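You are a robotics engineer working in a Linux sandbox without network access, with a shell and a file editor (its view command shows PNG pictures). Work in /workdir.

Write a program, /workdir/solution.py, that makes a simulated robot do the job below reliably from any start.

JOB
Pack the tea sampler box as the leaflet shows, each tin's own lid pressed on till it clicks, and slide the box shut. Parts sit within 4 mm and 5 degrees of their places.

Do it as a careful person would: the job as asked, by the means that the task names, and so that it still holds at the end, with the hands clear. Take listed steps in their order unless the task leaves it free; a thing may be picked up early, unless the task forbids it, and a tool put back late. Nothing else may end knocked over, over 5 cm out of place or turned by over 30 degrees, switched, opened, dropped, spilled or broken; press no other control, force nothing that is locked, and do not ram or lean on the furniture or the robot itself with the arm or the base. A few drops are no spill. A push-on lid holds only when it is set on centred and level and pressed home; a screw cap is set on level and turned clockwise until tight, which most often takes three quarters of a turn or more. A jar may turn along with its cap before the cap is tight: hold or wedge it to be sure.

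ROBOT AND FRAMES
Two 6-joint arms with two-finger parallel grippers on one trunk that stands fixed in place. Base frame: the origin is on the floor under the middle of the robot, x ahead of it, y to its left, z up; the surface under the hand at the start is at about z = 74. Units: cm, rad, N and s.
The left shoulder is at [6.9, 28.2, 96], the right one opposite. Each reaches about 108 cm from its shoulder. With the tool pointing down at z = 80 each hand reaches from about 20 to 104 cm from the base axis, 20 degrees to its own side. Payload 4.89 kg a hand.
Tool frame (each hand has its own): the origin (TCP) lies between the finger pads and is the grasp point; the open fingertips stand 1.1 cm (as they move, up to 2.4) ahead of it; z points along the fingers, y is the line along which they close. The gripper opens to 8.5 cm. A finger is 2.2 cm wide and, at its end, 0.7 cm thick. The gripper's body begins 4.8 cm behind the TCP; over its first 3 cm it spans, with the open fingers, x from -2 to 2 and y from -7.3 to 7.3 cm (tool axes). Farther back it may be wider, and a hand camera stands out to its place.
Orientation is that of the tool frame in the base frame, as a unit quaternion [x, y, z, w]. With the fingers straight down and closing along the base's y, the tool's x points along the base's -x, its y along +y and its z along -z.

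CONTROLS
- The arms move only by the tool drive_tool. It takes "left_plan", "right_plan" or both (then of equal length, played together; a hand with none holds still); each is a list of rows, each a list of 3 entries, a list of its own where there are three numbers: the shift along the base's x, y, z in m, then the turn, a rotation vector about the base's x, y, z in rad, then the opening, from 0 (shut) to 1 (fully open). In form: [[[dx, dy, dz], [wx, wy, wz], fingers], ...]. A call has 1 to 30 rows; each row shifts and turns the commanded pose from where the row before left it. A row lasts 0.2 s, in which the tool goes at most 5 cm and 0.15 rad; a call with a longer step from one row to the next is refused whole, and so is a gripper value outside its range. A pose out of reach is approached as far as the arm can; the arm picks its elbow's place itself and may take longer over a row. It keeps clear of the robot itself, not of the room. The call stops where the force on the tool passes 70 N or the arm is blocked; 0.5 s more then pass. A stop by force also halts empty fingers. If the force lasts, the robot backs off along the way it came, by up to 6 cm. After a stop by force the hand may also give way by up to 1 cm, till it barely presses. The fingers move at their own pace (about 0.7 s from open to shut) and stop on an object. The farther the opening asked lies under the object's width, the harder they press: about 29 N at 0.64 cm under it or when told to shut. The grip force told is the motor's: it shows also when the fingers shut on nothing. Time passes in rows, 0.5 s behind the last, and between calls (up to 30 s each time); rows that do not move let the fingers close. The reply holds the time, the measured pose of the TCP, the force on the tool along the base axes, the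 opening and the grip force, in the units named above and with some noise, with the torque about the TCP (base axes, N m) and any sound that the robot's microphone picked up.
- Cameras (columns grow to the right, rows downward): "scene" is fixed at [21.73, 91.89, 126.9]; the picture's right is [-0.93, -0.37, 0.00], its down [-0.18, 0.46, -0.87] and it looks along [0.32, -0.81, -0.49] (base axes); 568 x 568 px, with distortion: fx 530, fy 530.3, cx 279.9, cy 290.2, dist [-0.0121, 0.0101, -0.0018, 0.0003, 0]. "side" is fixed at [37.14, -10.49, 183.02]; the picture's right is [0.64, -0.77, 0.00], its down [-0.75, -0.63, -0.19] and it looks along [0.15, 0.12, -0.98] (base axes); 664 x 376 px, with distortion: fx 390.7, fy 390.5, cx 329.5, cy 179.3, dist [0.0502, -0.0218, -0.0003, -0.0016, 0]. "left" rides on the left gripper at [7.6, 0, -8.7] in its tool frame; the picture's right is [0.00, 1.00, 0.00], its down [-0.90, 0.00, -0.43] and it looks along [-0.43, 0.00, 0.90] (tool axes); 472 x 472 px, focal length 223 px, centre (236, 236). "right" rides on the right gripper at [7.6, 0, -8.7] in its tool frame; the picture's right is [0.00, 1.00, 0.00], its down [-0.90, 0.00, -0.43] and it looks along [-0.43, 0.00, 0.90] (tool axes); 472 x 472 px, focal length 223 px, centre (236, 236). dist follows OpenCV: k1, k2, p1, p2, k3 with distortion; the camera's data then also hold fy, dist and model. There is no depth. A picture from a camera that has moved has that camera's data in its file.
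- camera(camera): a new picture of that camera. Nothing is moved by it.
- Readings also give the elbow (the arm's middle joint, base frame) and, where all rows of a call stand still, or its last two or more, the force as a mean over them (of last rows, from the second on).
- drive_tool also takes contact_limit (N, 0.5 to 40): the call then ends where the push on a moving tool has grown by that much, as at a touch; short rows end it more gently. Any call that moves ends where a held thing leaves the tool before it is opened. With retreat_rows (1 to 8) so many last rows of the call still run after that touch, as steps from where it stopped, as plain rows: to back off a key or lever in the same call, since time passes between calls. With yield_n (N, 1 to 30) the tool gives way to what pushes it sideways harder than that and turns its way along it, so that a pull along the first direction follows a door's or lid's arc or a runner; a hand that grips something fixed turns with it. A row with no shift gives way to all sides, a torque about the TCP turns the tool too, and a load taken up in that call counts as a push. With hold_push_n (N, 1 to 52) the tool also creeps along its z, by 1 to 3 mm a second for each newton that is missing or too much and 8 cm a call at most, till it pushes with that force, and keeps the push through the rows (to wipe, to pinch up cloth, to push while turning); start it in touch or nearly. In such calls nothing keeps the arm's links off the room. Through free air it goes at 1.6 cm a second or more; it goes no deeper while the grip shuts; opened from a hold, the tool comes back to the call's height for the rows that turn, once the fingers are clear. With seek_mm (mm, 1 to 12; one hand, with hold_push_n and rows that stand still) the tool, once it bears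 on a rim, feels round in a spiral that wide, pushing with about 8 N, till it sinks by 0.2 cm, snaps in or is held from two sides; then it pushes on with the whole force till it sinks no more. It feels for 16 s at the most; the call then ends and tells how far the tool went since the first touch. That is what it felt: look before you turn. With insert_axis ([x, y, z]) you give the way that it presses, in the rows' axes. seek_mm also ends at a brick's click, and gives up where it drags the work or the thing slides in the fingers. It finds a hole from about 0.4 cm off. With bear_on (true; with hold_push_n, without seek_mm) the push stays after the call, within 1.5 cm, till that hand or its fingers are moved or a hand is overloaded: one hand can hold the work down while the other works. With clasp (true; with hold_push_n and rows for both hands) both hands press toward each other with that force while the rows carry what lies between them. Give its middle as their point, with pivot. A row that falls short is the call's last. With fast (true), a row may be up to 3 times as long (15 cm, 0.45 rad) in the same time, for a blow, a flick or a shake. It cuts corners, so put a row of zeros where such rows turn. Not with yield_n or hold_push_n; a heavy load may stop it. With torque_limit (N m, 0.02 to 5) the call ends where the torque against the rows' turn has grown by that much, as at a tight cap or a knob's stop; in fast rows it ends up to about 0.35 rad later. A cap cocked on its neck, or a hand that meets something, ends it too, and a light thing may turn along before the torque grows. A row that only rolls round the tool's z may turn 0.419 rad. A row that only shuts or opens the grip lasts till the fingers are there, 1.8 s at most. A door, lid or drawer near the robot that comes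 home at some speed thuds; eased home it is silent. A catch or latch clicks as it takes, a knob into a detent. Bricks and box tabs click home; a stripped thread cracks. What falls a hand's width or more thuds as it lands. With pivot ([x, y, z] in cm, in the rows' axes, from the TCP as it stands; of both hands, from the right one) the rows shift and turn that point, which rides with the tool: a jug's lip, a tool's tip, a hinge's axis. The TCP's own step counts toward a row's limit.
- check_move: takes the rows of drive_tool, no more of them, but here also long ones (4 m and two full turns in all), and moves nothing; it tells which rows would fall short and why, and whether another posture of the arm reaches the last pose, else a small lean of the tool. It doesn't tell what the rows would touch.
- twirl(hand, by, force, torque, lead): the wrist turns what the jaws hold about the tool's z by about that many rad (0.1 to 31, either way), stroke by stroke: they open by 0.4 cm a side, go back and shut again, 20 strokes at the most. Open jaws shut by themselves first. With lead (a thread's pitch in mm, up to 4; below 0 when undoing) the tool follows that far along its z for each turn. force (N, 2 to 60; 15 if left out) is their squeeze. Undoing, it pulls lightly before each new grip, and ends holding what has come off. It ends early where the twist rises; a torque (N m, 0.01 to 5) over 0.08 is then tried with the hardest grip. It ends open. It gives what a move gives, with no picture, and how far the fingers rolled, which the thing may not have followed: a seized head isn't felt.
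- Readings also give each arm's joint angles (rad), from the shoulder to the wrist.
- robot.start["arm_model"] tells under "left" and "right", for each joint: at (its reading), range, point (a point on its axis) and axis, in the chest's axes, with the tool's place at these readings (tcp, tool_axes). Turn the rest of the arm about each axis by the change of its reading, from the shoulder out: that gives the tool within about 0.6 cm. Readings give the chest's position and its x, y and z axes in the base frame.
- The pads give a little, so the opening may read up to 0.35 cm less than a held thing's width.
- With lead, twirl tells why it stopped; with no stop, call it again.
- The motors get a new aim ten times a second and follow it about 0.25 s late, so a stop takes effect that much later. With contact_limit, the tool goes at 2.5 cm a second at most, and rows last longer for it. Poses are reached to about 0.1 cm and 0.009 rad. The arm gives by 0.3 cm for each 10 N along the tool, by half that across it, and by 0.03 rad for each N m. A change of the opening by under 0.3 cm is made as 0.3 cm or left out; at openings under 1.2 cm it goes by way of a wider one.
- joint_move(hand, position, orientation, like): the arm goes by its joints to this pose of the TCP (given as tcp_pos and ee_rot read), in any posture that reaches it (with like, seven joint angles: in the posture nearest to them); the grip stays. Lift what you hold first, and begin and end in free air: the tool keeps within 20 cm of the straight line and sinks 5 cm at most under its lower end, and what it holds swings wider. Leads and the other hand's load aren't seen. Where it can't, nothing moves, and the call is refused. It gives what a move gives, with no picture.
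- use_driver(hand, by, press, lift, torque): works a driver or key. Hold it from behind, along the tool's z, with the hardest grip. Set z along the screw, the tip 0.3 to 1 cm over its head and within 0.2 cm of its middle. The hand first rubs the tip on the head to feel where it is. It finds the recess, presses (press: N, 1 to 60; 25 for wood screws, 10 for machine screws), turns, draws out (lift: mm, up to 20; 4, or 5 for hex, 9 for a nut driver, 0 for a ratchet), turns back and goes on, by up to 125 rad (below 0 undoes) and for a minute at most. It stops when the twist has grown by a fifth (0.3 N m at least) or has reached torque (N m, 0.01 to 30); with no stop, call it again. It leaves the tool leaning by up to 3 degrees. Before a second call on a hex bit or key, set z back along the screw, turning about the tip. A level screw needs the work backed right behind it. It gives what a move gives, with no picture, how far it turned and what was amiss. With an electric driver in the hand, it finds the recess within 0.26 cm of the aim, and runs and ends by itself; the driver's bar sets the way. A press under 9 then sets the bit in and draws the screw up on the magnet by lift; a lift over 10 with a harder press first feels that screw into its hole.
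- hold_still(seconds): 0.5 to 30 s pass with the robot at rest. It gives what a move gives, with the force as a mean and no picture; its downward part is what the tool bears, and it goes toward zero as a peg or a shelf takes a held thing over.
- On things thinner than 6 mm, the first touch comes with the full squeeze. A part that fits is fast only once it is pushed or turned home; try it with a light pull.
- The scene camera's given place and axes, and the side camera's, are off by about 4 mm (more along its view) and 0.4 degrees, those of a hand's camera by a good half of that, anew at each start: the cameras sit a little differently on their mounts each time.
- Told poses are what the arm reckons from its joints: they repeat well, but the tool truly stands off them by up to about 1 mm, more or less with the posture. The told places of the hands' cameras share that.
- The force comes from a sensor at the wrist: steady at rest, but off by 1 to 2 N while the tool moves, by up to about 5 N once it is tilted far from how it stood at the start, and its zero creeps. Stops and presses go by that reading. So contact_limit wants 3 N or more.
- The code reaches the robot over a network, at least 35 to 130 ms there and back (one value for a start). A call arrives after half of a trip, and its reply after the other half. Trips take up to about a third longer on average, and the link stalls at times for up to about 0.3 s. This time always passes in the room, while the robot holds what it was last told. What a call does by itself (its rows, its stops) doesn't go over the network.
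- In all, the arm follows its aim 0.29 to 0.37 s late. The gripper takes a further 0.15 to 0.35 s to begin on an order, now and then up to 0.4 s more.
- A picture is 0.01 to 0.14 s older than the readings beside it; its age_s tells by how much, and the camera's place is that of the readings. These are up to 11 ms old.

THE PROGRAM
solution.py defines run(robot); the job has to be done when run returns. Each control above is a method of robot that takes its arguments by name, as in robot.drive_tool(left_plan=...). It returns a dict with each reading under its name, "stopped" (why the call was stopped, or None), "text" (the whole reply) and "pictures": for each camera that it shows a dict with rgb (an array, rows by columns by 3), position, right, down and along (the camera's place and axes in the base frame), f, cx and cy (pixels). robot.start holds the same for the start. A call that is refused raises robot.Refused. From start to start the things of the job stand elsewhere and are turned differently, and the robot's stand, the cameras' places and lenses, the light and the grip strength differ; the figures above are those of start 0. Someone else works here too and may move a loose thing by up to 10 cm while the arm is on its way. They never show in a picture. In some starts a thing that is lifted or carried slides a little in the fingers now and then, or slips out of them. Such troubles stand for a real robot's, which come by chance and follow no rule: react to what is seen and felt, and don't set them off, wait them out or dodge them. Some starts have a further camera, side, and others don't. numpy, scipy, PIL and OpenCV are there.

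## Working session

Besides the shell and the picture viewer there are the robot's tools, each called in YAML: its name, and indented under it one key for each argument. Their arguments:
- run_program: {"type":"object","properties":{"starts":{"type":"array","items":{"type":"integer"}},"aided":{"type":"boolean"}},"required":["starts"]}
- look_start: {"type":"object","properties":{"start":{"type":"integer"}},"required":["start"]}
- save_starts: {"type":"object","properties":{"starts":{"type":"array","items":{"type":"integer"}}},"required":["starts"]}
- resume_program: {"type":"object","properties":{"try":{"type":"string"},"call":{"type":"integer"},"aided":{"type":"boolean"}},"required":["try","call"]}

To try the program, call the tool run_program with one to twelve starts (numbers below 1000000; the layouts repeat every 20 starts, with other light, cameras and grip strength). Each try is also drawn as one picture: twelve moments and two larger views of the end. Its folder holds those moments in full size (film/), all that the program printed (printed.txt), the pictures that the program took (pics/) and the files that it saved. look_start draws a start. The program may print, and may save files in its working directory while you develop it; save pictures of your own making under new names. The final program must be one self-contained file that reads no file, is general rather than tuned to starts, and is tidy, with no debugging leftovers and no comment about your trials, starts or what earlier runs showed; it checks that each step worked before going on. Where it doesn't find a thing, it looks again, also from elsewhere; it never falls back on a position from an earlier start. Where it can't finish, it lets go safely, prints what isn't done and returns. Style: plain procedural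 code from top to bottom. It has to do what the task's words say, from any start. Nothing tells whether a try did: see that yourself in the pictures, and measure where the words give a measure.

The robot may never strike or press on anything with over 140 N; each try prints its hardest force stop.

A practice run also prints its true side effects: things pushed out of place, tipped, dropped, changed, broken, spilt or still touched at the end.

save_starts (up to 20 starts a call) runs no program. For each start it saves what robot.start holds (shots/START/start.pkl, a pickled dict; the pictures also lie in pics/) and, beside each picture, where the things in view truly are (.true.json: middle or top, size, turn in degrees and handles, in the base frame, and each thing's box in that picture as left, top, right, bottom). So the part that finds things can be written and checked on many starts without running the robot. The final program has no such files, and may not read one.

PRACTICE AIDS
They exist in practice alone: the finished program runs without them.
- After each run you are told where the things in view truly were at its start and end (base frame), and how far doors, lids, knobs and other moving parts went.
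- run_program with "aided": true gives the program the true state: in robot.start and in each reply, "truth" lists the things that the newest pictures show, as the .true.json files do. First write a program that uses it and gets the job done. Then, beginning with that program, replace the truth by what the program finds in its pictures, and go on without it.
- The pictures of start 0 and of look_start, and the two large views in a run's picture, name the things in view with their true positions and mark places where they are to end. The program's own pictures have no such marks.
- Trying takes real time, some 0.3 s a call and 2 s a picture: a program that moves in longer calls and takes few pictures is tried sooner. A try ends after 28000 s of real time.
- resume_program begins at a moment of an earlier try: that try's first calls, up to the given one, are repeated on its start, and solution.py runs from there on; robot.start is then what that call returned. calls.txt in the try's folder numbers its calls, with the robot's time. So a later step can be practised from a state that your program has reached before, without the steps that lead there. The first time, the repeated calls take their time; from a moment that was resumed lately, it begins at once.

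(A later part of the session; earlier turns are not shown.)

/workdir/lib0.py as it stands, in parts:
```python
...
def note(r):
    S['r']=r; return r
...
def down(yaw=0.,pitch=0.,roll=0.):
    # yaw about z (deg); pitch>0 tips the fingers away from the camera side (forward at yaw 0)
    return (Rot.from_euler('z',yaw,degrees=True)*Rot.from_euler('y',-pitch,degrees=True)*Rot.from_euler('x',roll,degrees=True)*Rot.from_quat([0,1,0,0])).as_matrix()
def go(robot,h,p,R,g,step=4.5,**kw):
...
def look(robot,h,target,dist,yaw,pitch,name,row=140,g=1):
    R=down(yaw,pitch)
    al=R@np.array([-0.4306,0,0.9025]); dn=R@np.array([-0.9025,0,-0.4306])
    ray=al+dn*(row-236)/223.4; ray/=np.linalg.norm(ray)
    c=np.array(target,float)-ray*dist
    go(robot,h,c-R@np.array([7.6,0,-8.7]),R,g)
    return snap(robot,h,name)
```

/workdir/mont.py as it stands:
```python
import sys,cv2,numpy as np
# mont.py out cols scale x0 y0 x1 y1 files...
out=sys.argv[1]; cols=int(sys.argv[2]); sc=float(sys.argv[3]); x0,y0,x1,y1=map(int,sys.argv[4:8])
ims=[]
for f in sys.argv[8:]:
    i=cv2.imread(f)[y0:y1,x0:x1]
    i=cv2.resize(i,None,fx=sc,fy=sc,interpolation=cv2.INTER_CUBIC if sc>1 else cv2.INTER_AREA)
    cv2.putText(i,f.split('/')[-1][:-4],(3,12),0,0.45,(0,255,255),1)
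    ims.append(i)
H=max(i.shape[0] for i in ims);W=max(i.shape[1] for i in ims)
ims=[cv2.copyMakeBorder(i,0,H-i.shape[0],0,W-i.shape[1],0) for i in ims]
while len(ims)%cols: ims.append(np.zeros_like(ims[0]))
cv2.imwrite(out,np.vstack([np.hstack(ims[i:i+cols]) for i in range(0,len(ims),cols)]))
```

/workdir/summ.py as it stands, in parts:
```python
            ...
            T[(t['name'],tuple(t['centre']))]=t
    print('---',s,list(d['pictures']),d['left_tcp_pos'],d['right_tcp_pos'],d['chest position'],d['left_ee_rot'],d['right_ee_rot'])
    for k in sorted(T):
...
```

View /workdir/v/a.png

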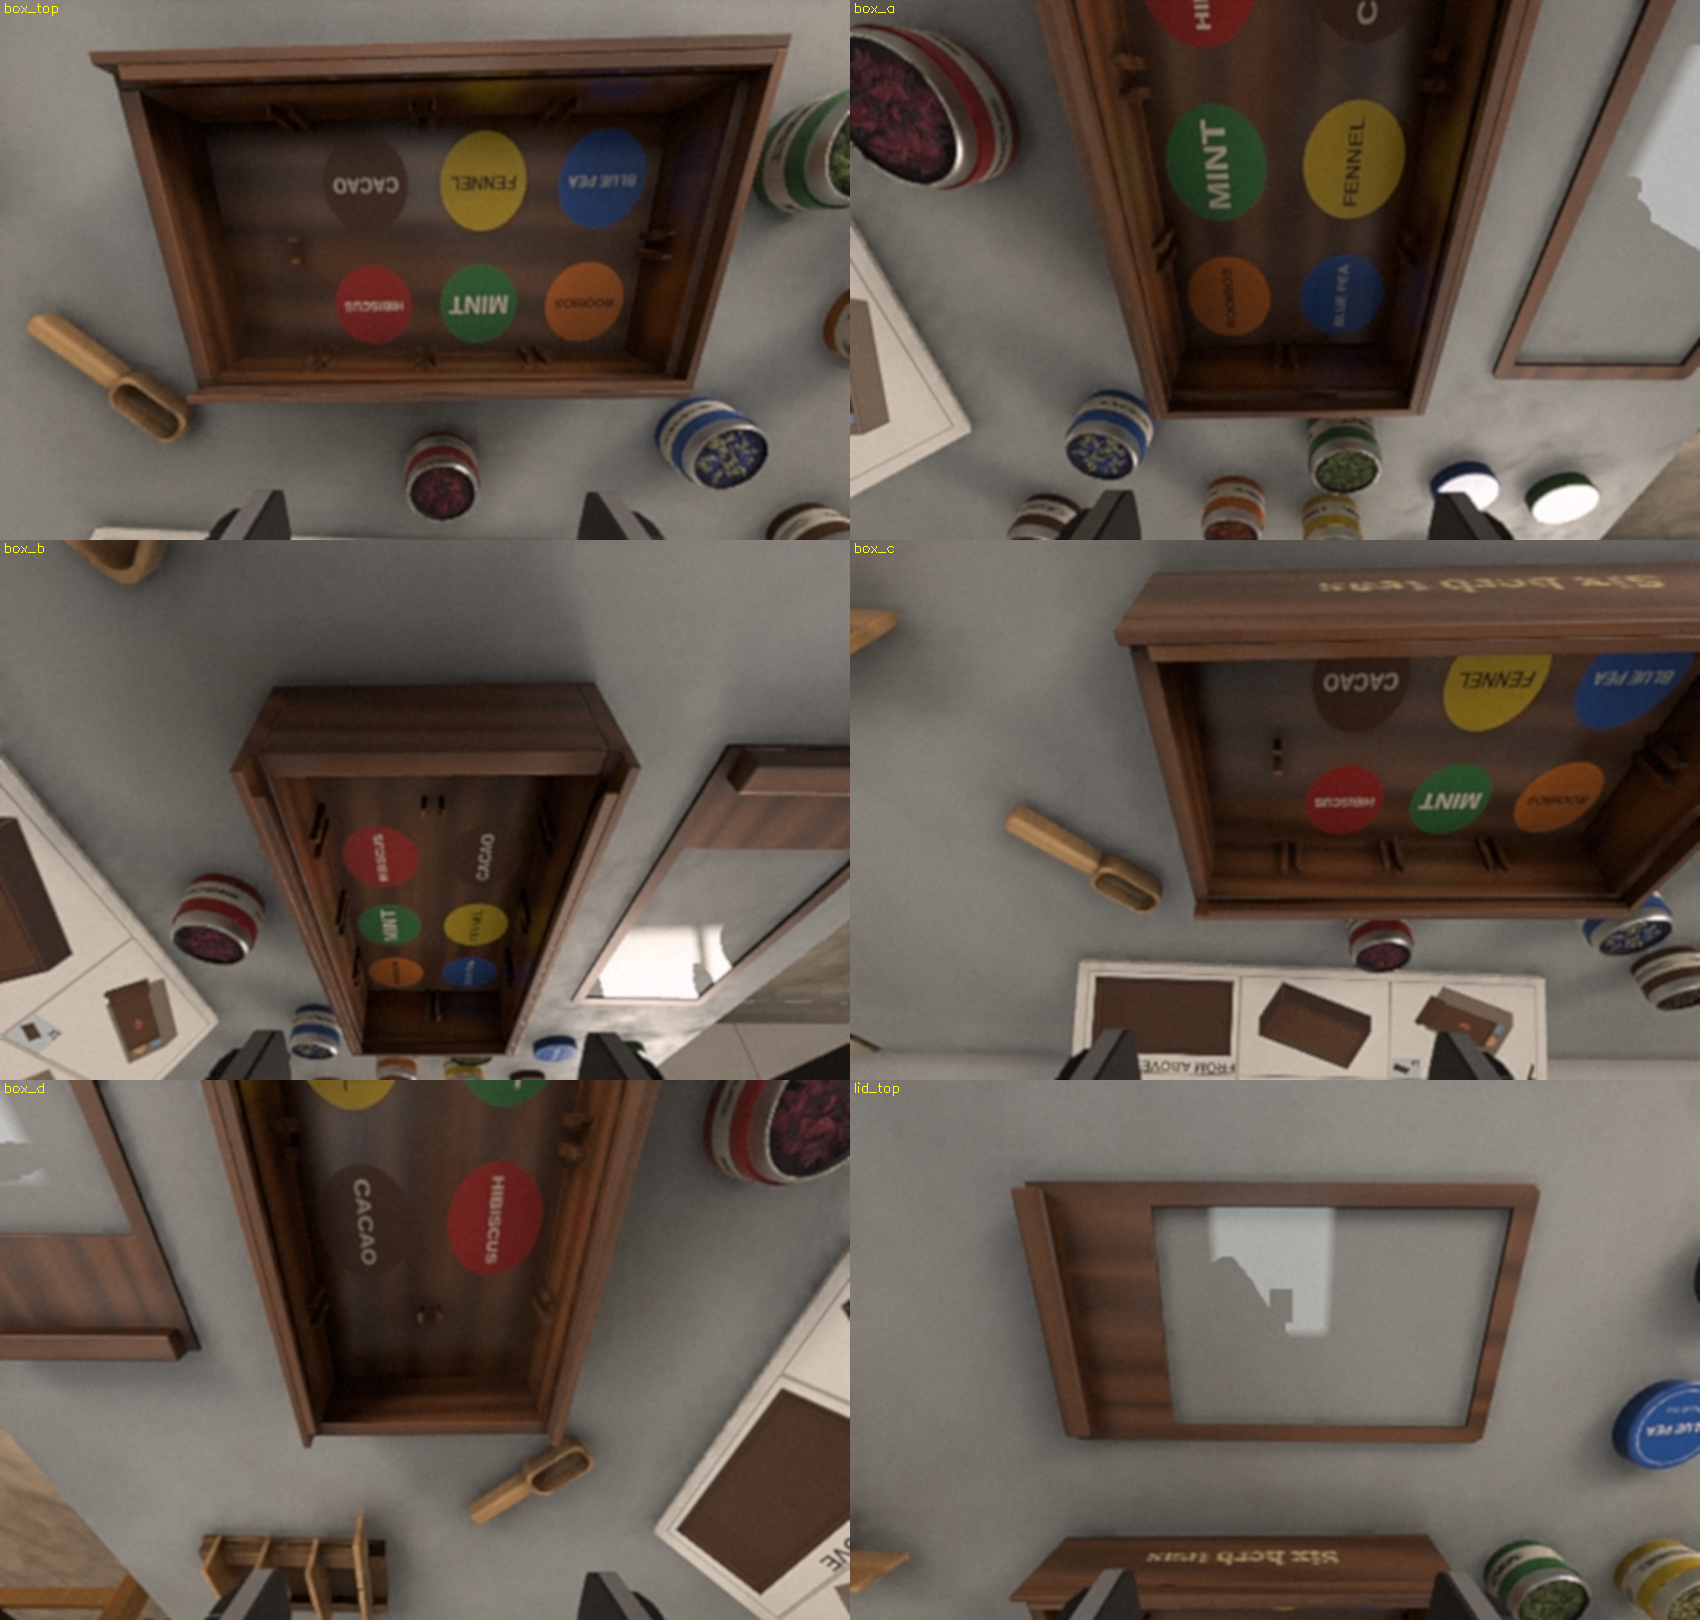

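View /workdir/v/b.png

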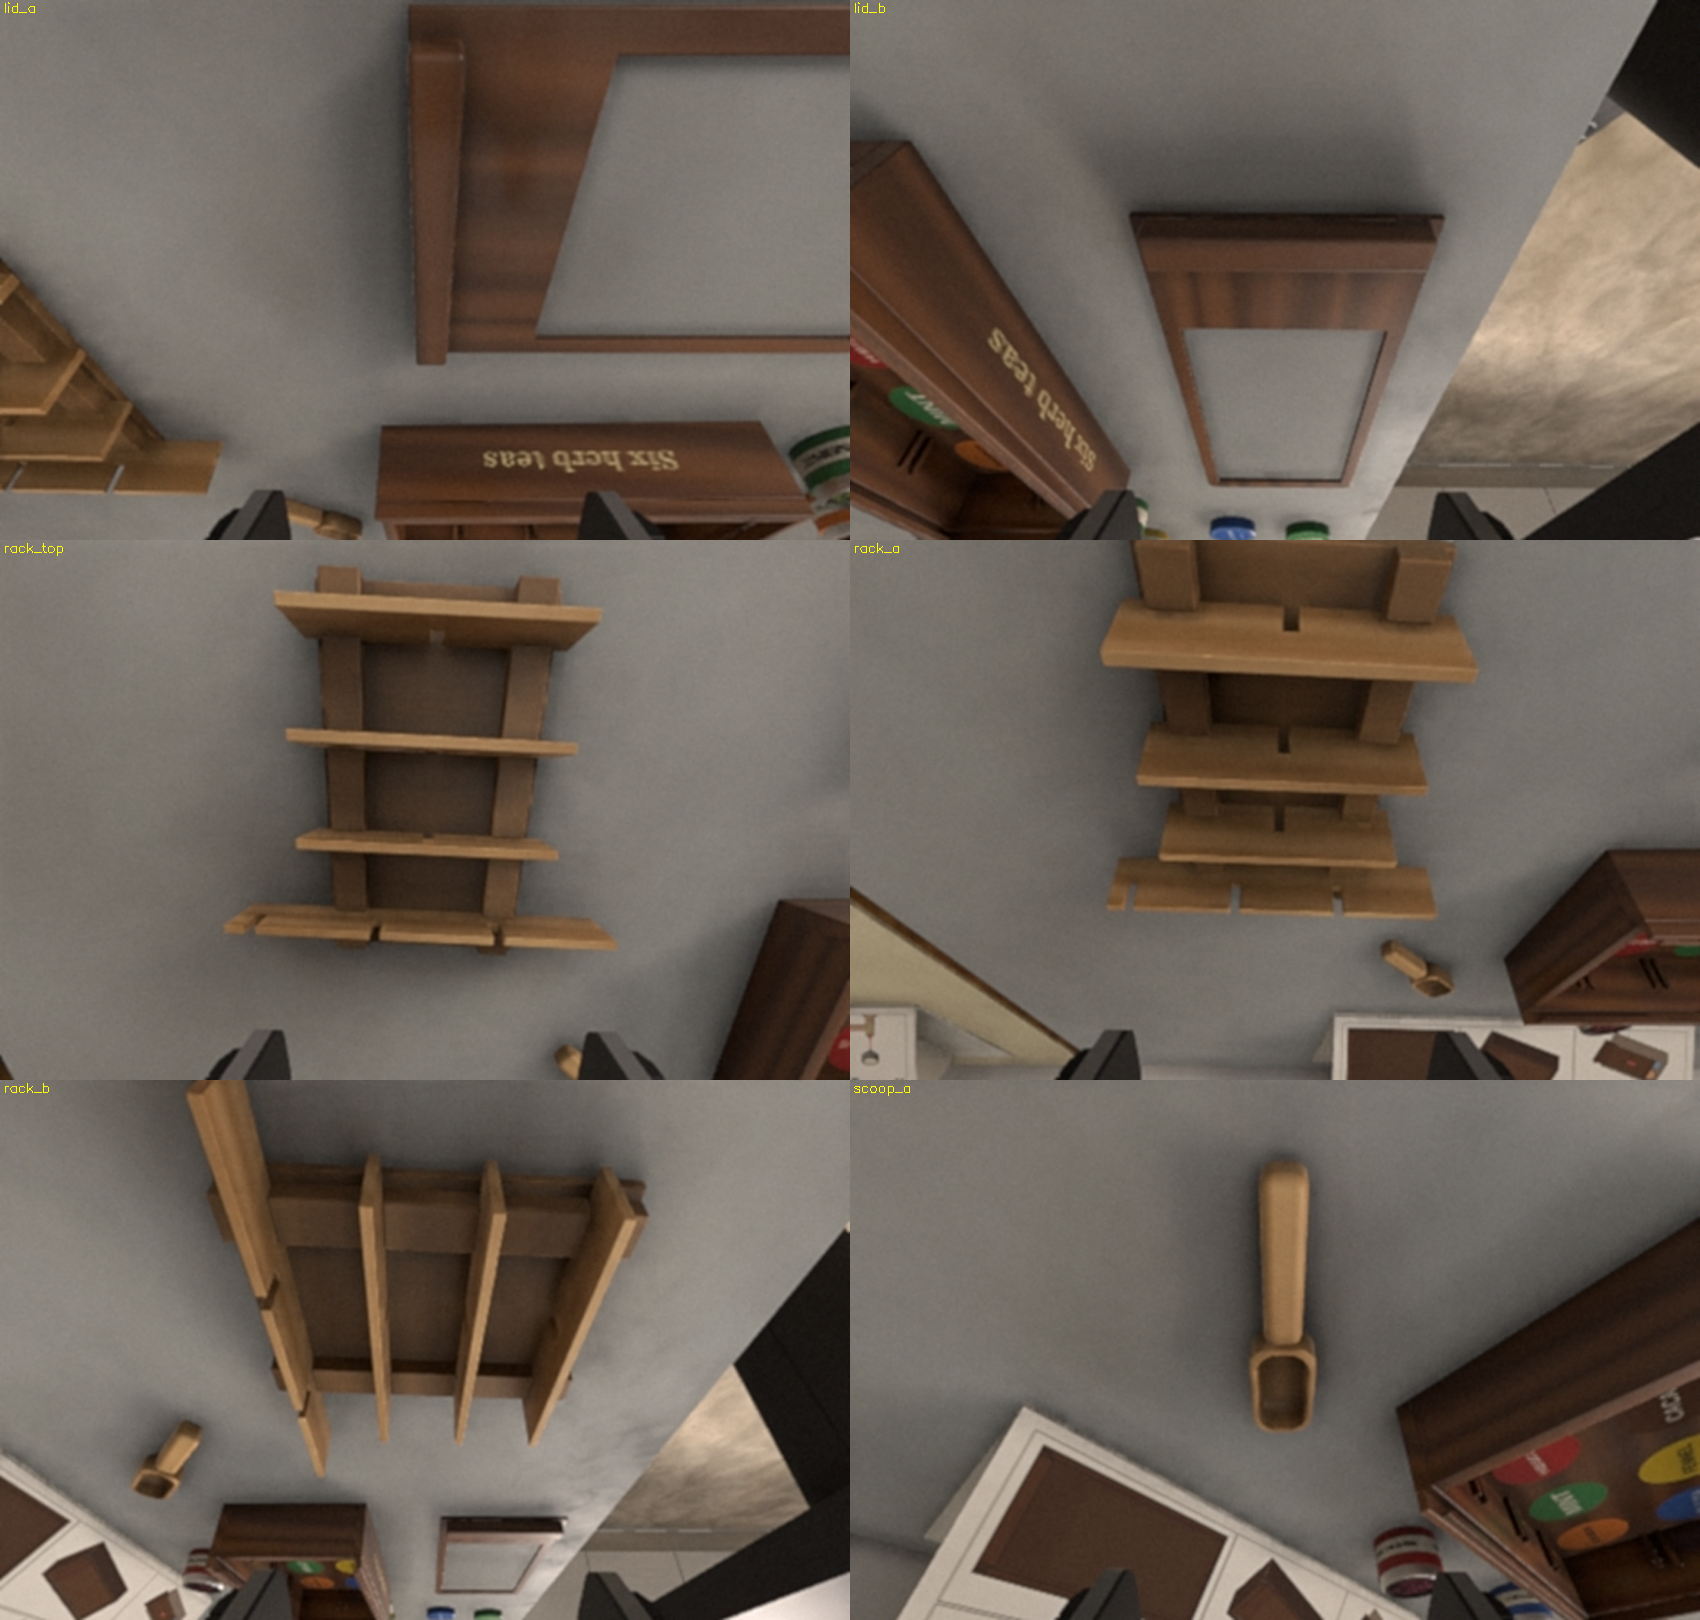

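```bash
cd /workdir; R=runs/002_start0; python3 mont.py v/a.png 2 2 40 0 440 290 $R/tin_top.png $R/tin_a.png $R/cap_a.png $R/scoop_top.png; cat $R/calls.txt | head -8
```

```text
1 1.3 s drive_tool
2 2.6 s drive_tool
3 4.7 s drive_tool
4 4.7 s camera
5 6.7 s drive_tool
6 6.8 s camera
7 8.2 s drive_tool
8 8.2 s camera
```

View /workdir/v/a.png

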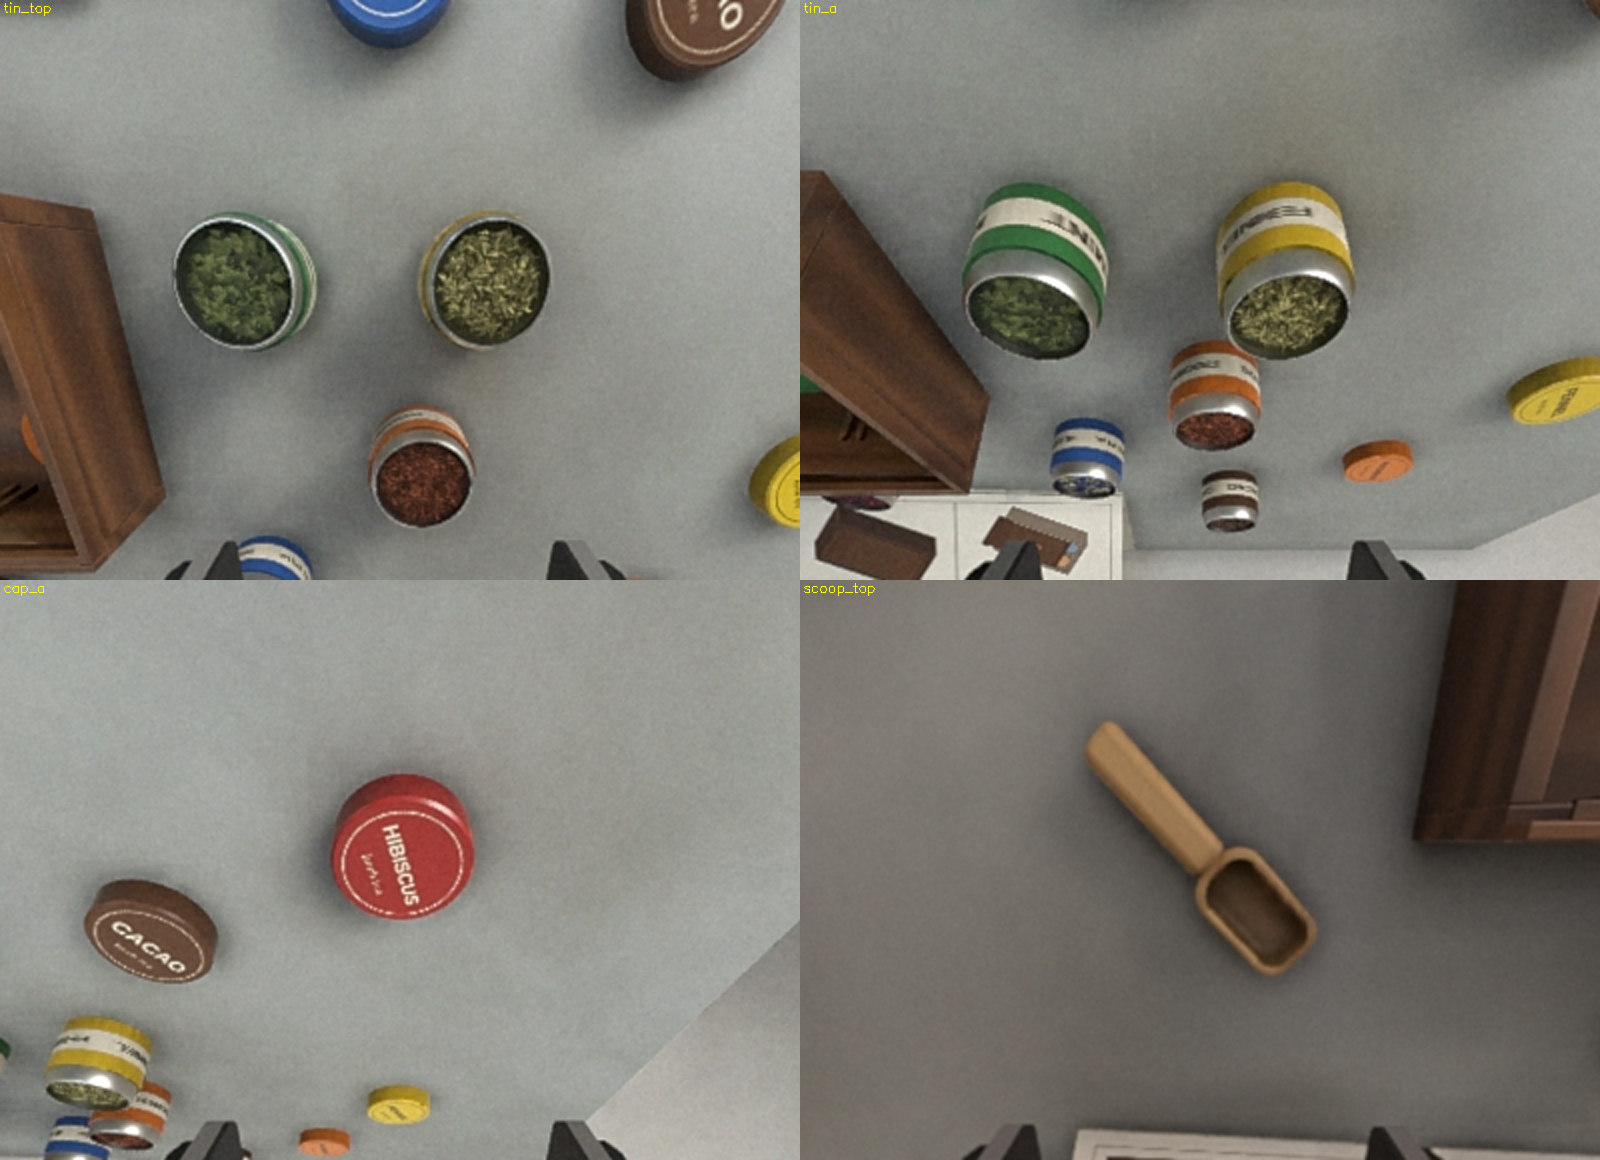

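```bash
cd /workdir; cat > geo.py <<'E'
import numpy as np, cv2, pickle, glob
from scipy.spatial.transform import Rotation as Rot
from scipy.optimize import least_squares
def load(f):
    p,r,t=pickle.load(open(f,'rb')); p=dict(p); p['r']=r
    p['C']=np.array(p['position'],float); A=np.array([p['right'],p['down'],p['along']],float).T
    u,_,vt=np.linalg.svd(A); p['A']=u@vt
    return p
def adj(p,c):
    q=dict(p); q['C']=p['C']+p['A']@c[:3]; q['A']=p['A']@Rot.from_rotvec(c[3:6]).as_matrix()
    if len(c)>6: q['f']=p['f']*(1+c[6])
    return q
def proj(p,X,o=-0.5):
    Y=(np.asarray(X,float)-p['C'])@p['A']
    return np.stack([p['cx']+o+p['f']*Y[...,0]/Y[...,2],p['cy']+o+p['f']*Y[...,1]/Y[...,2]],-1)
def ray(p,uv,o=-0.5):
    uv=np.asarray(uv,float)
    return np.stack([(uv[...,0]-p['cx']-o)/p['f'],(uv[...,1]-p['cy']-o)/p['f'],np.ones(uv.shape[:-1])],-1)@p['A'].T
def onz(p,uv,z):
    d=ray(p,uv); return p['C']+d*((z-p['C'][2])/d[...,2])[...,None]
def plane(p,O,ex,ey,xr,yr,s,grid=True,gam=0.6):
    xs=np.arange(xr[0],xr[1],1/s); ys=np.arange(yr[1],yr[0],-1/s)
    X=np.asarray(O)+xs[None,:,None]*np.asarray(ex)+ys[:,None,None]*np.asarray(ey)
    uv=proj(p,X).astype(np.float32)
    im=cv2.remap(p['rgb'][:,:,::-1].copy(),uv[...,0],uv[...,1],cv2.INTER_CUBIC)
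    im=(255*(im/255.)**gam).astype(np.uint8)
    if grid:
        for x in range(int(np.ceil(xr[0])),int(xr[1])+1):
            for y in range(int(np.ceil(yr[0])),int(yr[1])+1):
                a,b=int(round((x-xr[0])*s)),int(round((yr[1]-y)*s))
                cv2.drawMarker(im,(a,b),(255,255,0),cv2.MARKER_CROSS,4,1)
            cv2.putText(im,str(x),(int((x-xr[0])*s)-5,10),0,0.35,(0,255,255),1)
        for y in range(int(np.ceil(yr[0])),int(yr[1])+1):
            cv2.putText(im,str(y),(0,int((yr[1]-y)*s)+3),0,0.35,(0,255,255),1)
    return im
E
cat > ba.py <<'E'
from geo import *
import sys
fs=[f for f in sorted(glob.glob(sys.argv[1]+'/*.pkl')) if not any(k in f for k in('tin_','cap_'))]
P=[load(f) for f in fs]
sift=cv2.SIFT_create(contrastThreshold=0.01,enable_precise_upscale=True)
K=[]
for p in P:
    g=cv2.cvtColor(p['rgb'],cv2.COLOR_RGB2GRAY); m=np.zeros_like(g); m[:265]=255
    k,d=sift.detectAndCompute(g,m); K.append((np.array([a.pt for a in k]),d))
def gap(p,q,a,b):
    r,s=ray(p,a),ray(q,b); r/=np.linalg.norm(r,axis=1)[:,None]; s/=np.linalg.norm(s,axis=1)[:,None]
    B=q['C']-p['C']; B/=np.linalg.norm(B)
    n1=np.cross(B,r); n2=np.cross(B,s)
    return 223*(n1*s).sum(1)/np.sqrt((n1**2).sum(1)+(n2**2).sum(1))
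M=[]
for i in range(len(P)):
    for j in range(i):
        ms=[a for a,b in cv2.BFMatcher().knnMatch(K[i][1],K[j][1],2) if a.distance<0.72*b.distance]
        if len(ms)<6: continue
        a=K[i][0][[m.queryIdx for m in ms]]; b=K[j][0][[m.trainIdx for m in ms]]
        ok=abs(gap(P[i],P[j],a,b))<5
        if ok.sum()>5: M.append((i,j,a[ok],b[ok]))
print(len(M),sum(len(m[2]) for m in M))
for n in (6,7):
  def res(c):
    Q=[adj(p,c) for p in P]
    return np.concatenate([gap(Q[i],Q[j],a,b) for i,j,a,b in M])
  s=least_squares(res,np.zeros(n),loss='cauchy',f_scale=0.3,x_scale=[1,1,1,.02,.02,.02,.02][:n])
  print(s.x.round(4),np.median(abs(res(s.x*0))),np.median(abs(res(s.x))), np.sqrt(np.diag(np.linalg.inv(s.jac.T@s.jac))).round(4)*.3)
p=P[0];r=p['r'];R=Rot.from_quat(r['right_ee_rot']).as_matrix();print(R.T@(p['C']-r['right_tcp_pos']),R.T@p['A'])
E
python3 ba.py runs/002_start0
```

```text
60 3117
[-0.2113 -0.0149  0.361  -0.0004 -0.0069 -0.0056] 0.43184910939410387 0.18065899553681136 [0.00771 0.01395 0.018   0.00024 0.00024 0.00012]
[-0.2102 -0.0183  0.3779 -0.0005 -0.007  -0.0056 -0.0007] 0.43184910939410387 0.17956927584585347 [0.00759 0.01458 0.0249  0.00024 0.00024 0.00012 0.00069]
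[ 7.57511416e+00  7.41459228e-03 -8.80274335e+00] [[-1.03789276e-03 -9.02600342e-01 -4.30478275e-01]
 [ 9.99999451e-01 -9.98787366e-04 -3.16825210e-04]
 [-1.43989719e-04 -4.30478367e-01  9.02600883e-01]]
```

```bash
cd /workdir; cat > m1.py <<'E'
from geo import *
c=np.array([-0.2113,-0.0149,0.361,-0.0004,-0.0069,-0.0056])
L=lambda n: adj(load(f'runs/002_start0/{n}.pkl'),c)
def fr(y): a=np.radians(y); return np.array([np.cos(a),np.sin(a),0]),np.array([-np.sin(a),np.cos(a),0])
if __name__=='__main__':
    u,v=fr(-89)
    a=plane(L('box_top'),[62.8,6.7,74.6],u,v,(-12.5,12.5),(-7,7),40)
    b=plane(L('box_top'),[62.8,6.7,80.2],u,v,(-12.5,12.5),(-7,7),40)
    cv2.imwrite('v/a.png',np.vstack([a,b]))
E
python3 m1.py
```

```text
(no output)
```

View /workdir/v/a.png

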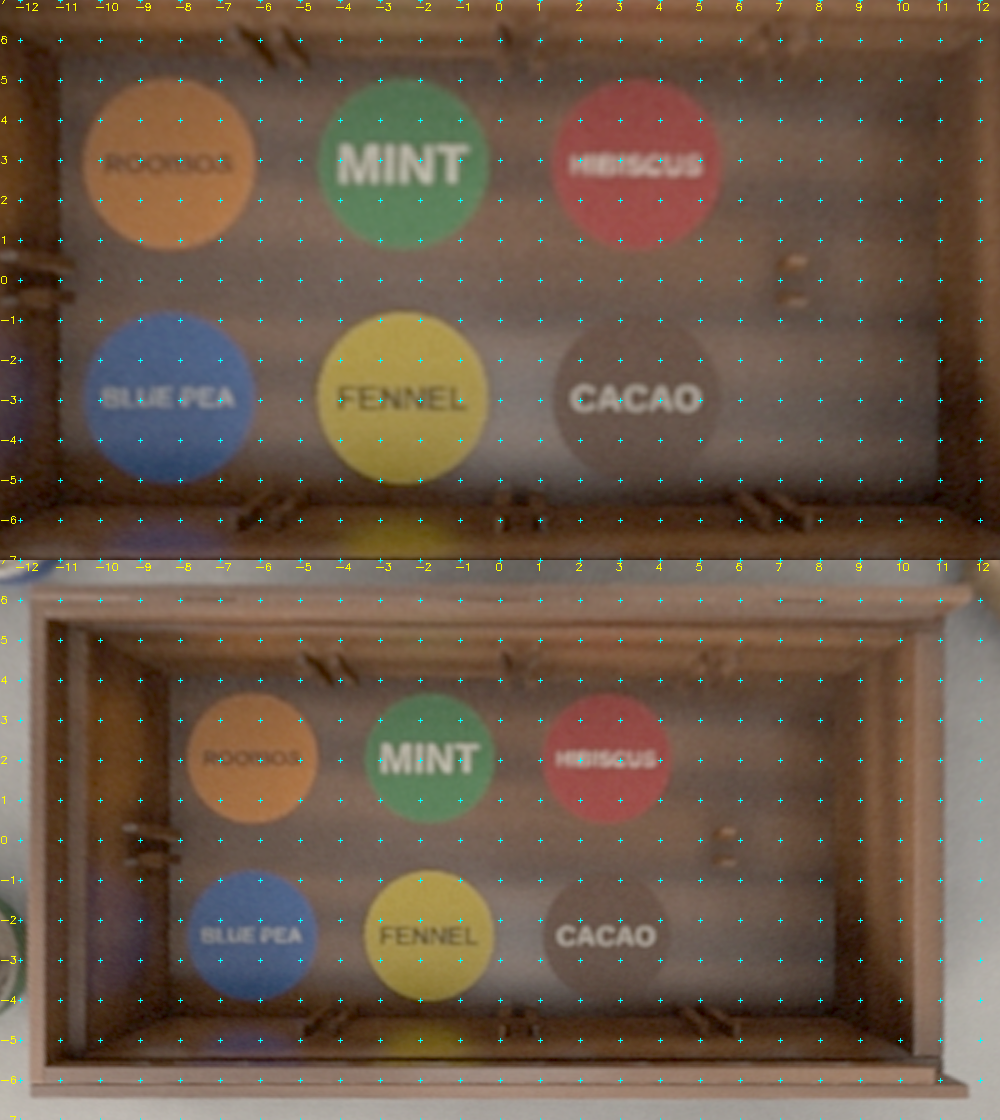

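```bash
cd /workdir; cat lib0.py > solution.py; cat >> solution.py <<'E'
def run(robot):
    note(robot.start)
    go(robot,'right',[50,-45,105],down(),1)
    u=np.array([0.0175,-1,0]); v=np.array([1,0.0175,0]); O=np.array([62.8,6.7,0])
    B=lambda a,b,z: O+a*u+b*v+[0,0,z]
    go(robot,'left',[60,10,100],down(),1)
    look(robot,'left',B(0,0,76),20,0,0,'box_top')
    look(robot,'left',B(0,5.6,77),13,0,25,'rib_side')
    look(robot,'left',B(6,5.6,77),13,0,25,'rib_side2')
    look(robot,'left',B(11,5.6,79.5),9,0,35,'groove_side',row=160)
    look(robot,'left',B(-11,5.6,79.5),9,0,35,'groove_side2',row=160)
    go(robot,'left',[60,10,100],down(),1)
    look(robot,'left',B(-10.9,0,77),13,90,25,'rib_end')
    look(robot,'left',B(7.3,0,75),13,90,10,'peg',row=100)
    go(robot,'left',[60,0,95],down(90),1)
    look(robot,'left',B(11.7,0,79.5),9,90,50,'groove_end',row=170)
    look(robot,'left',B(11.7,5.6,79.5),7,90,50,'groove_end2',row=170)
    look(robot,'left',B(11.7,-5.6,79.5),7,90,50,'groove_end3',row=170)
    go(robot,'left',[60,10,100],down(),1)
    look(robot,'left',B(7.3,0,75),14,-90,20,'peg2')
    go(robot,'left',[44,20,100],down(-90),1)
    look(robot,'left',[44.1,20.3,74.3],10,-90,35,'lid_front')
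    look(robot,'left',[44.1,-2,75],10,-90,35,'lid_bar')
    go(robot,'left',[50,40,100],down(-90),1)
    look(robot,'left',[58.8,33.3,76.5],9,-90,50,'tin_side',row=170)
    go(robot,'left',[50,40,100],down(-90),1)
    look(robot,'left',[46,50.3,75],9,-90,40,'cap_side',row=140)
    go(robot,'left',[50,10,105],down(-90),1)
    go(robot,'right',[50,-12,100],down(90),1)
    for g in (1,0.6,0.3,0):
        r=note(robot.drive_tool(right_plan=[[[0,0,0],[0,0,0],g]]*3)); print(g,r['right_gripper_width'])
        look(robot,'left',[50,-12,101.5],17,-90,64.5,'finger%d'%(g*10),row=190)
    go(robot,'left',[50,15,105],down(-90),1)
    go(robot,'right',[50,-12,100],down(0),0.6)
    look(robot,'left',[50,-12,101.5],19,-90,64.5,'finger_flat',row=190)
    go(robot,'left',[50,15,105],down(-90),1)
    go(robot,'right',[50,-55,105],down(0),1)
    go(robot,'left',[50,-15,100],down(0),1)
    look(robot,'left',[45.3,-23.9,76.4],10,-2,45,'short_face',row=170)
    go(robot,'left',[50,-15,100],down(0),1)
    look(robot,'left',[57.3,-24.5,77.4],13,-2,35,'long_face',row=170)
    go(robot,'left',[50,-15,100],down(0),1)
    look(robot,'left',[51,-24,77],20,-2,0,'rack_top')
    go(robot,'left',[60,-15,100],down(0),1)
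    look(robot,'left',[69.8,-12.2,75],11,-45,35,'scoop_side')
    go(robot,'left',[50,-15,100],down(0),1)
E
```

```text
(no output)
```

run_program:
  starts: [0]

```text
start 0: the program ran to its end; ended at 99 s after 71 calls; force stops 0; side effects: none; picture: runs/003_start0/film.png
truly, at the start (base frame, cm): sampler box middle [62.8, 6.7, 77.1], turned -89.0 degrees; long divider middle [57.3, -24.5, 76.4], turned -92.0 degrees; short divider middle [45.3, -23.9, 76.4], turned -92.0 degrees; short divider middle [49.3, -24.1, 76.4], turned -92.0 degrees; short divider middle [53.3, -24.2, 76.4], turned -92.0 degrees; rooibos tin middle [66.4, 31.2, 75.9], turned -167.0 degrees; mint tin middle [58.8, 24.6, 75.9], turned 95.0 degrees; hibiscus tin middle [76.0, 7.2, 75.9], turned 117.0 degrees; blue pea tin middle [73.5, 23.3, 75.9], turned -38.0 degrees; fennel tin middle [58.8, 33.3, 75.9], turned -58.0 degrees; cacao tin middle [81.4, 33.3, 75.9], turned -127.0 degrees; caddy scoop middle [69.8, -12.2, 74.9], turned 135.0 degrees; sliding lid middle [44.1, 8.8, 74.9], turned -90.0 degrees; rooibos lid middle [76.7, 43.8, 74.6], turned 2.0 degrees; mint lid middle [41.2, 31.0, 74.6], turned 12.0 degrees; hibiscus lid middle [46.0, 50.3, 74.6], turned 15.0 degrees
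truly, at the end (base frame, cm): sampler box middle [62.8, 6.7, 77.1], turned -89.0 degrees; long divider middle [57.3, -24.5, 76.4], turned -92.0 degrees; short divider middle [45.3, -23.9, 76.4], turned -92.0 degrees; short divider middle [49.3, -24.1, 76.4], turned -92.0 degrees; short divider middle [53.3, -24.2, 76.4], turned -92.0 degrees; rooibos tin middle [66.4, 31.2, 75.9], turned -167.0 degrees; mint tin middle [58.8, 24.6, 75.9], turned 95.0 degrees; hibiscus tin middle [76.0, 7.2, 75.9], turned 117.0 degrees; blue pea tin middle [73.5, 23.3, 75.9], turned -38.0 degrees; fennel tin middle [58.8, 33.3, 75.9], turned -58.0 degrees; cacao tin middle [81.4, 33.3, 75.9], turned -127.0 degrees; caddy scoop middle [69.8, -12.2, 74.9], turned 135.0 degrees; sliding lid middle [44.1, 8.8, 74.9], turned -90.0 degrees; rooibos lid middle [76.7, 43.8, 74.6], turned 2.0 degrees; mint lid middle [41.2, 31.0, 74.6], turned 12.0 degrees; hibiscus lid middle [46.0, 50.3, 74.6], turned 15.0 degrees
1 8.53
0.6 5.12
0.3 2.52
0 0.0
```

```bash
cd /workdir; R=runs/003_start0; sed -i "s/if not any(k in f for k in('tin_','cap_'))/if not any(k in f for k in sys.argv[2].split(','))/; s/^p=P\[0\].*//" ba.py; python3 ba.py $R finger; python3 - <<'E'
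import cv2,numpy as np
def M(names,out,cols=3,sc=1.5,box=(66,20,406,280)):
    ims=[]
    for n in names:
        i=cv2.imread(f'runs/003_start0/{n}.png')[box[1]:box[3],box[0]:box[2]][::-1,::-1]
        i=cv2.resize((255*(i/255.)**0.65).astype(np.uint8),None,fx=sc,fy=sc,interpolation=cv2.INTER_CUBIC); cv2.putText(i,n,(3,12),0,0.45,(0,255,255),1); ims.append(i)
    cv2.imwrite(out,np.vstack([np.hstack(ims[i:i+cols]) for i in range(0,len(ims),cols)]))
M('rib_side groove_side groove_side2 rib_end peg peg2 groove_end groove_end2 groove_end3'.split(),'v/a.png')
M('lid_front lid_bar tin_side cap_side finger10 finger6 finger0 short_face long_face'.split(),'v/b.png')
E
```

```text
26 371
[-0.1721  0.1476 -0.3348  0.0088  0.0085 -0.0019] 1.4647794845546205 0.2969287725086581 [0.01281 0.02823 0.01506 0.00114 0.00078 0.00051]
[-0.1746  0.1795 -0.3076  0.0092  0.0087 -0.0018 -0.0038] 1.4647794845546205 0.28346839866896256 [0.01305 0.05067 0.02433 0.00168 0.00081 0.00051 0.00246]
```

View /workdir/v/a.png

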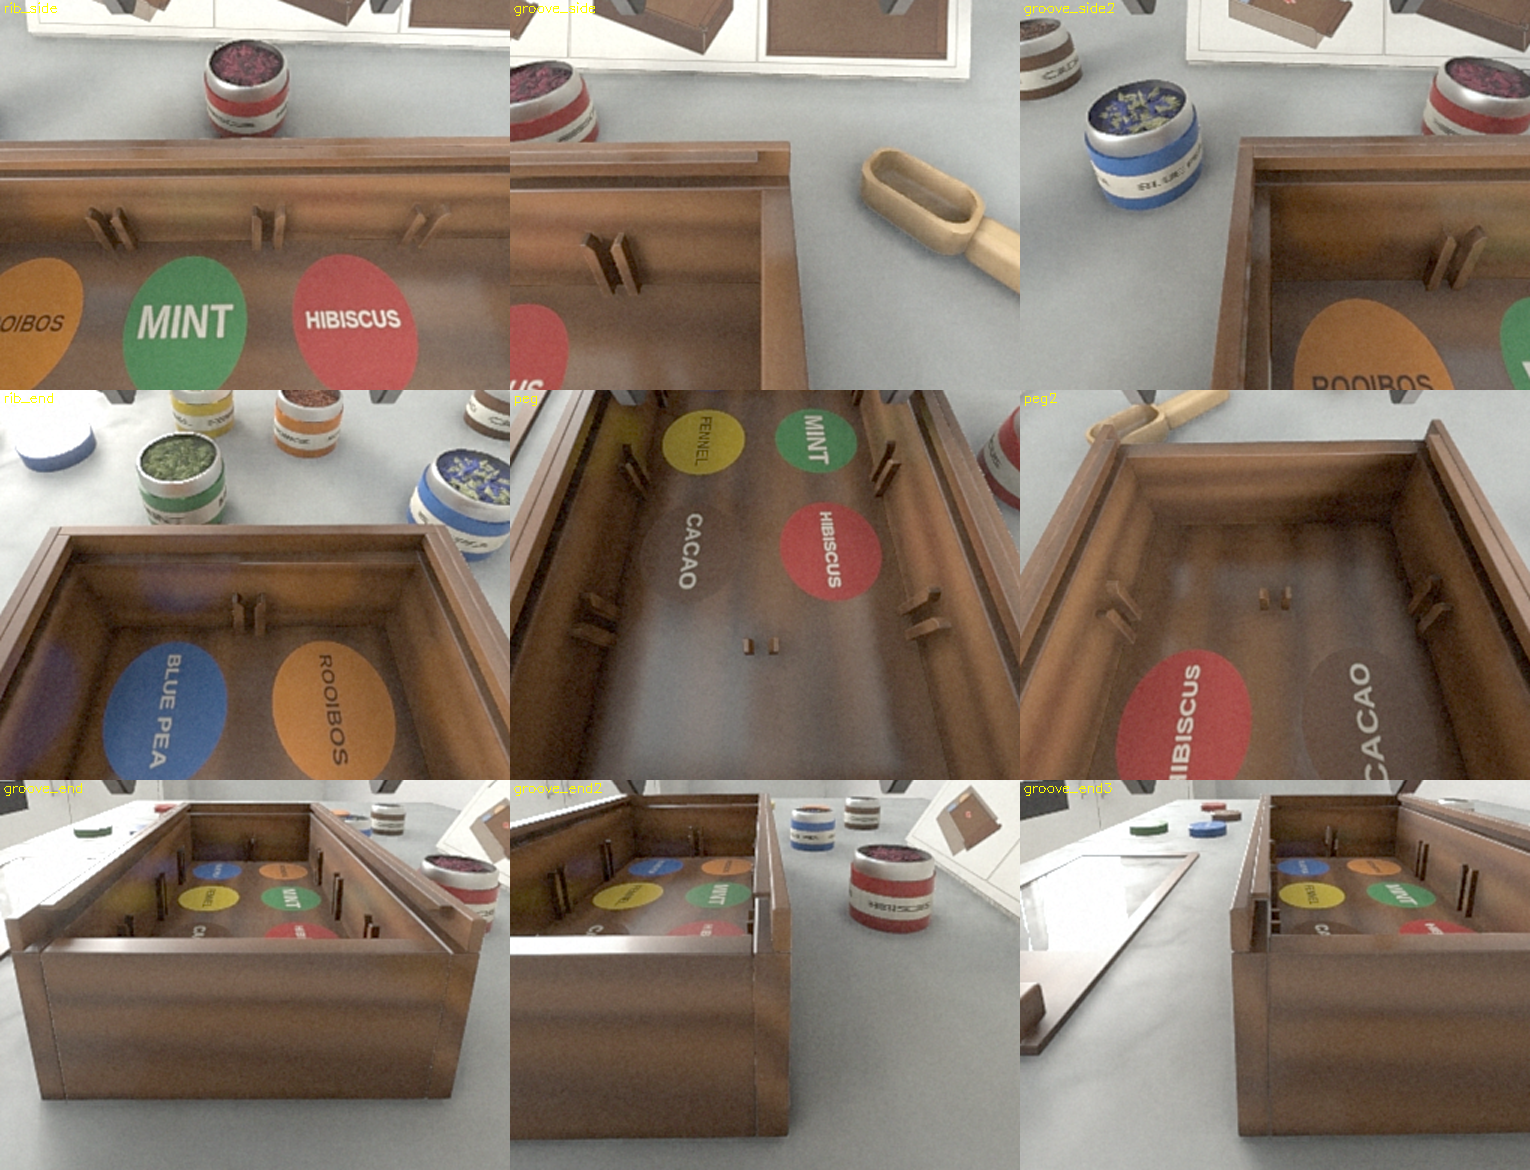

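View /workdir/v/b.png

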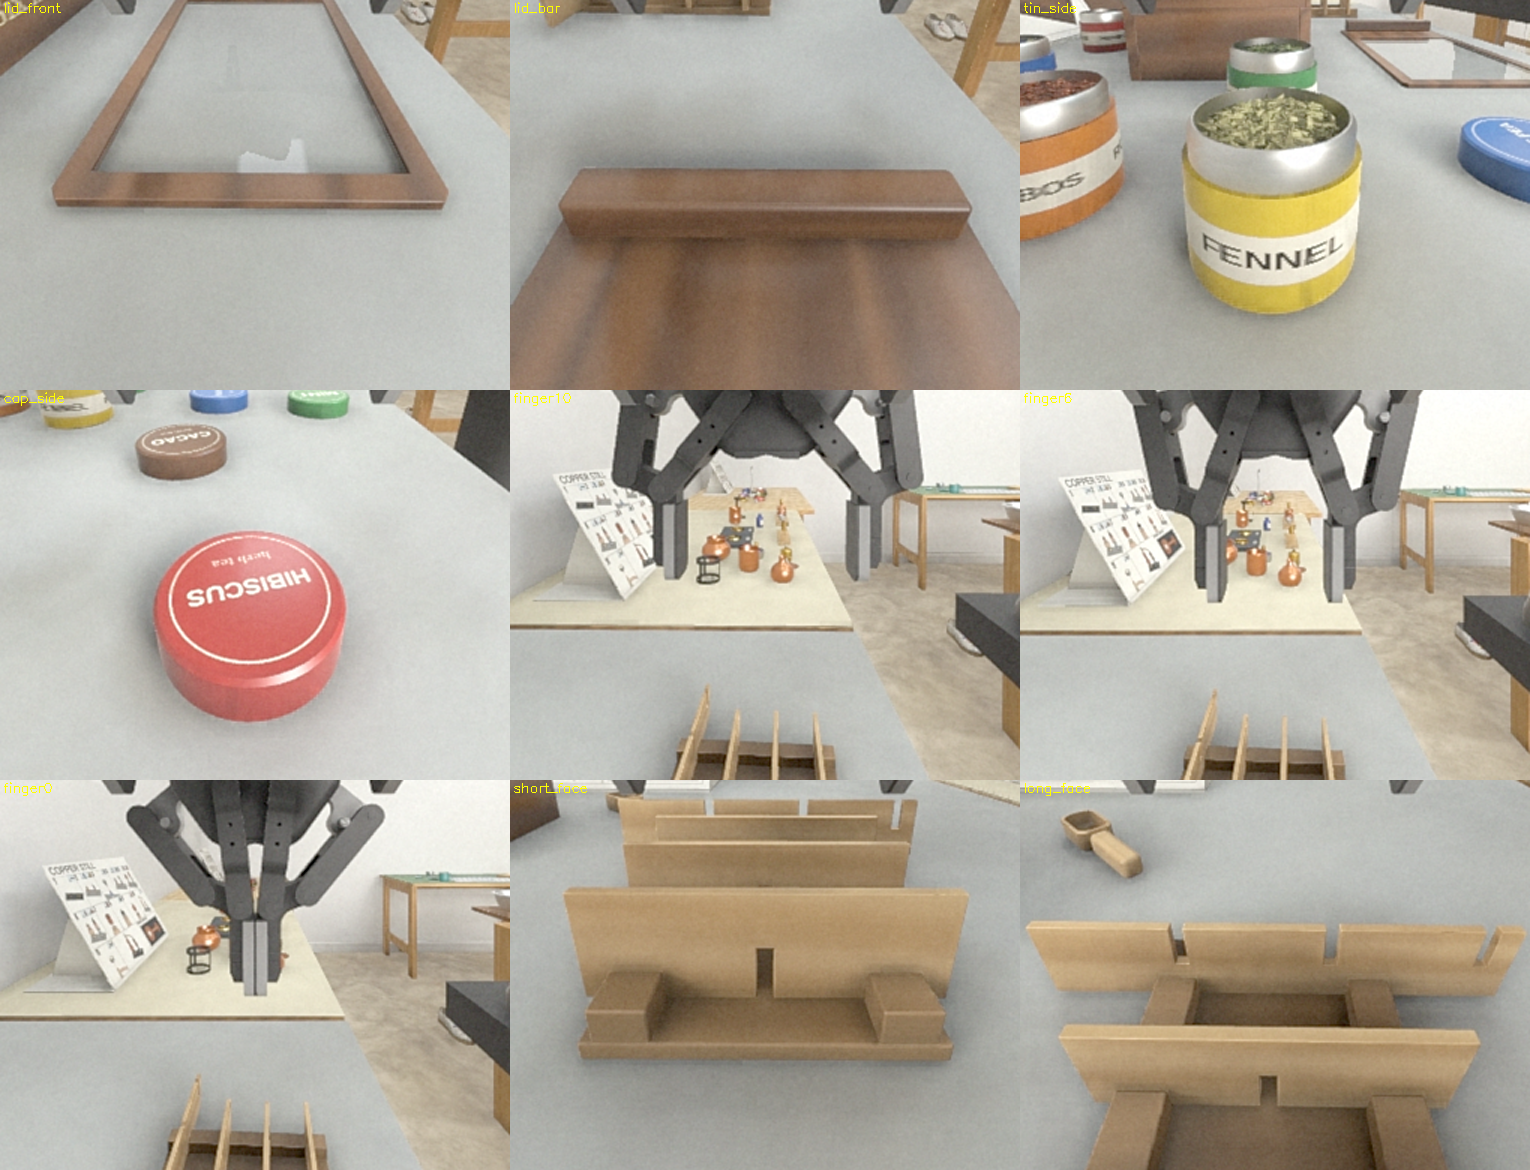

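```bash
cd /workdir; cat > m2.py <<'E'
from geo import *
c=np.array([-0.1721,0.1476,-0.3348,0.0088,0.0085,-0.0019])
L=lambda n: adj(load(f'runs/003_start0/{n}.pkl'),c)
def fr(y): a=np.radians(y); return np.array([np.cos(a),np.sin(a),0]),np.array([-np.sin(a),np.cos(a),0])
Z=np.array([0,0,1.])
def stack(rows):
    rr=[]
    for r in rows:
        H=max(i.shape[0] for i in r); rr.append(np.hstack([cv2.copyMakeBorder(i,0,H-i.shape[0]+4,0,4,0) for i in r]))
    W=max(i.shape[1] for i in rr); return np.vstack([cv2.copyMakeBorder(i,0,0,0,W-i.shape[1],0) for i in rr])
if __name__=='__main__':
    u,v=fr(-89); O=np.array([62.8,6.7,74])
    a=plane(L('groove_end'),O+11.7*u,v,Z,(-7,7),(-0.5,7),50)
    b=plane(L('groove_side'),O+5.6*v,u,Z,(4,12.5),(0,7),50)
    b2=plane(L('rib_side'),O+5.2*v,u,Z,(-2,3),(0,7),50)
    d=plane(L('rib_end'),O-10.5*u,v,Z,(-2,2),(0,7),50)
    d2=plane(L('peg'),O+7.5*u,v,Z,(-2,2),(0,3),50)
    x,y=fr(-92)
    e=plane(L('short_face'),np.array([45.3,-23.9,74])-0.2*y,x,Z,(-6,6),(-0.5,5),50)
    f=plane(L('long_face'),np.array([57.3,-24.5,74])-0.2*y,x,Z,(-10,10),(0,5),50)
    g=plane(L('tin_side'),np.array([58.8,33.3,74]),[1,0,0],Z,(-3,3),(-1,6),50)
    h=plane(L('finger6'),np.array([50,-13+2.1,100]),[1,0,0],Z,(-6.5,6.5),(-3,5),50)
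    cv2.imwrite('v/a.png',stack([[a,b,b2],[d,d2,g,h],[f],[e]]))
E
python3 m2.py
```

```text
(no output)
```

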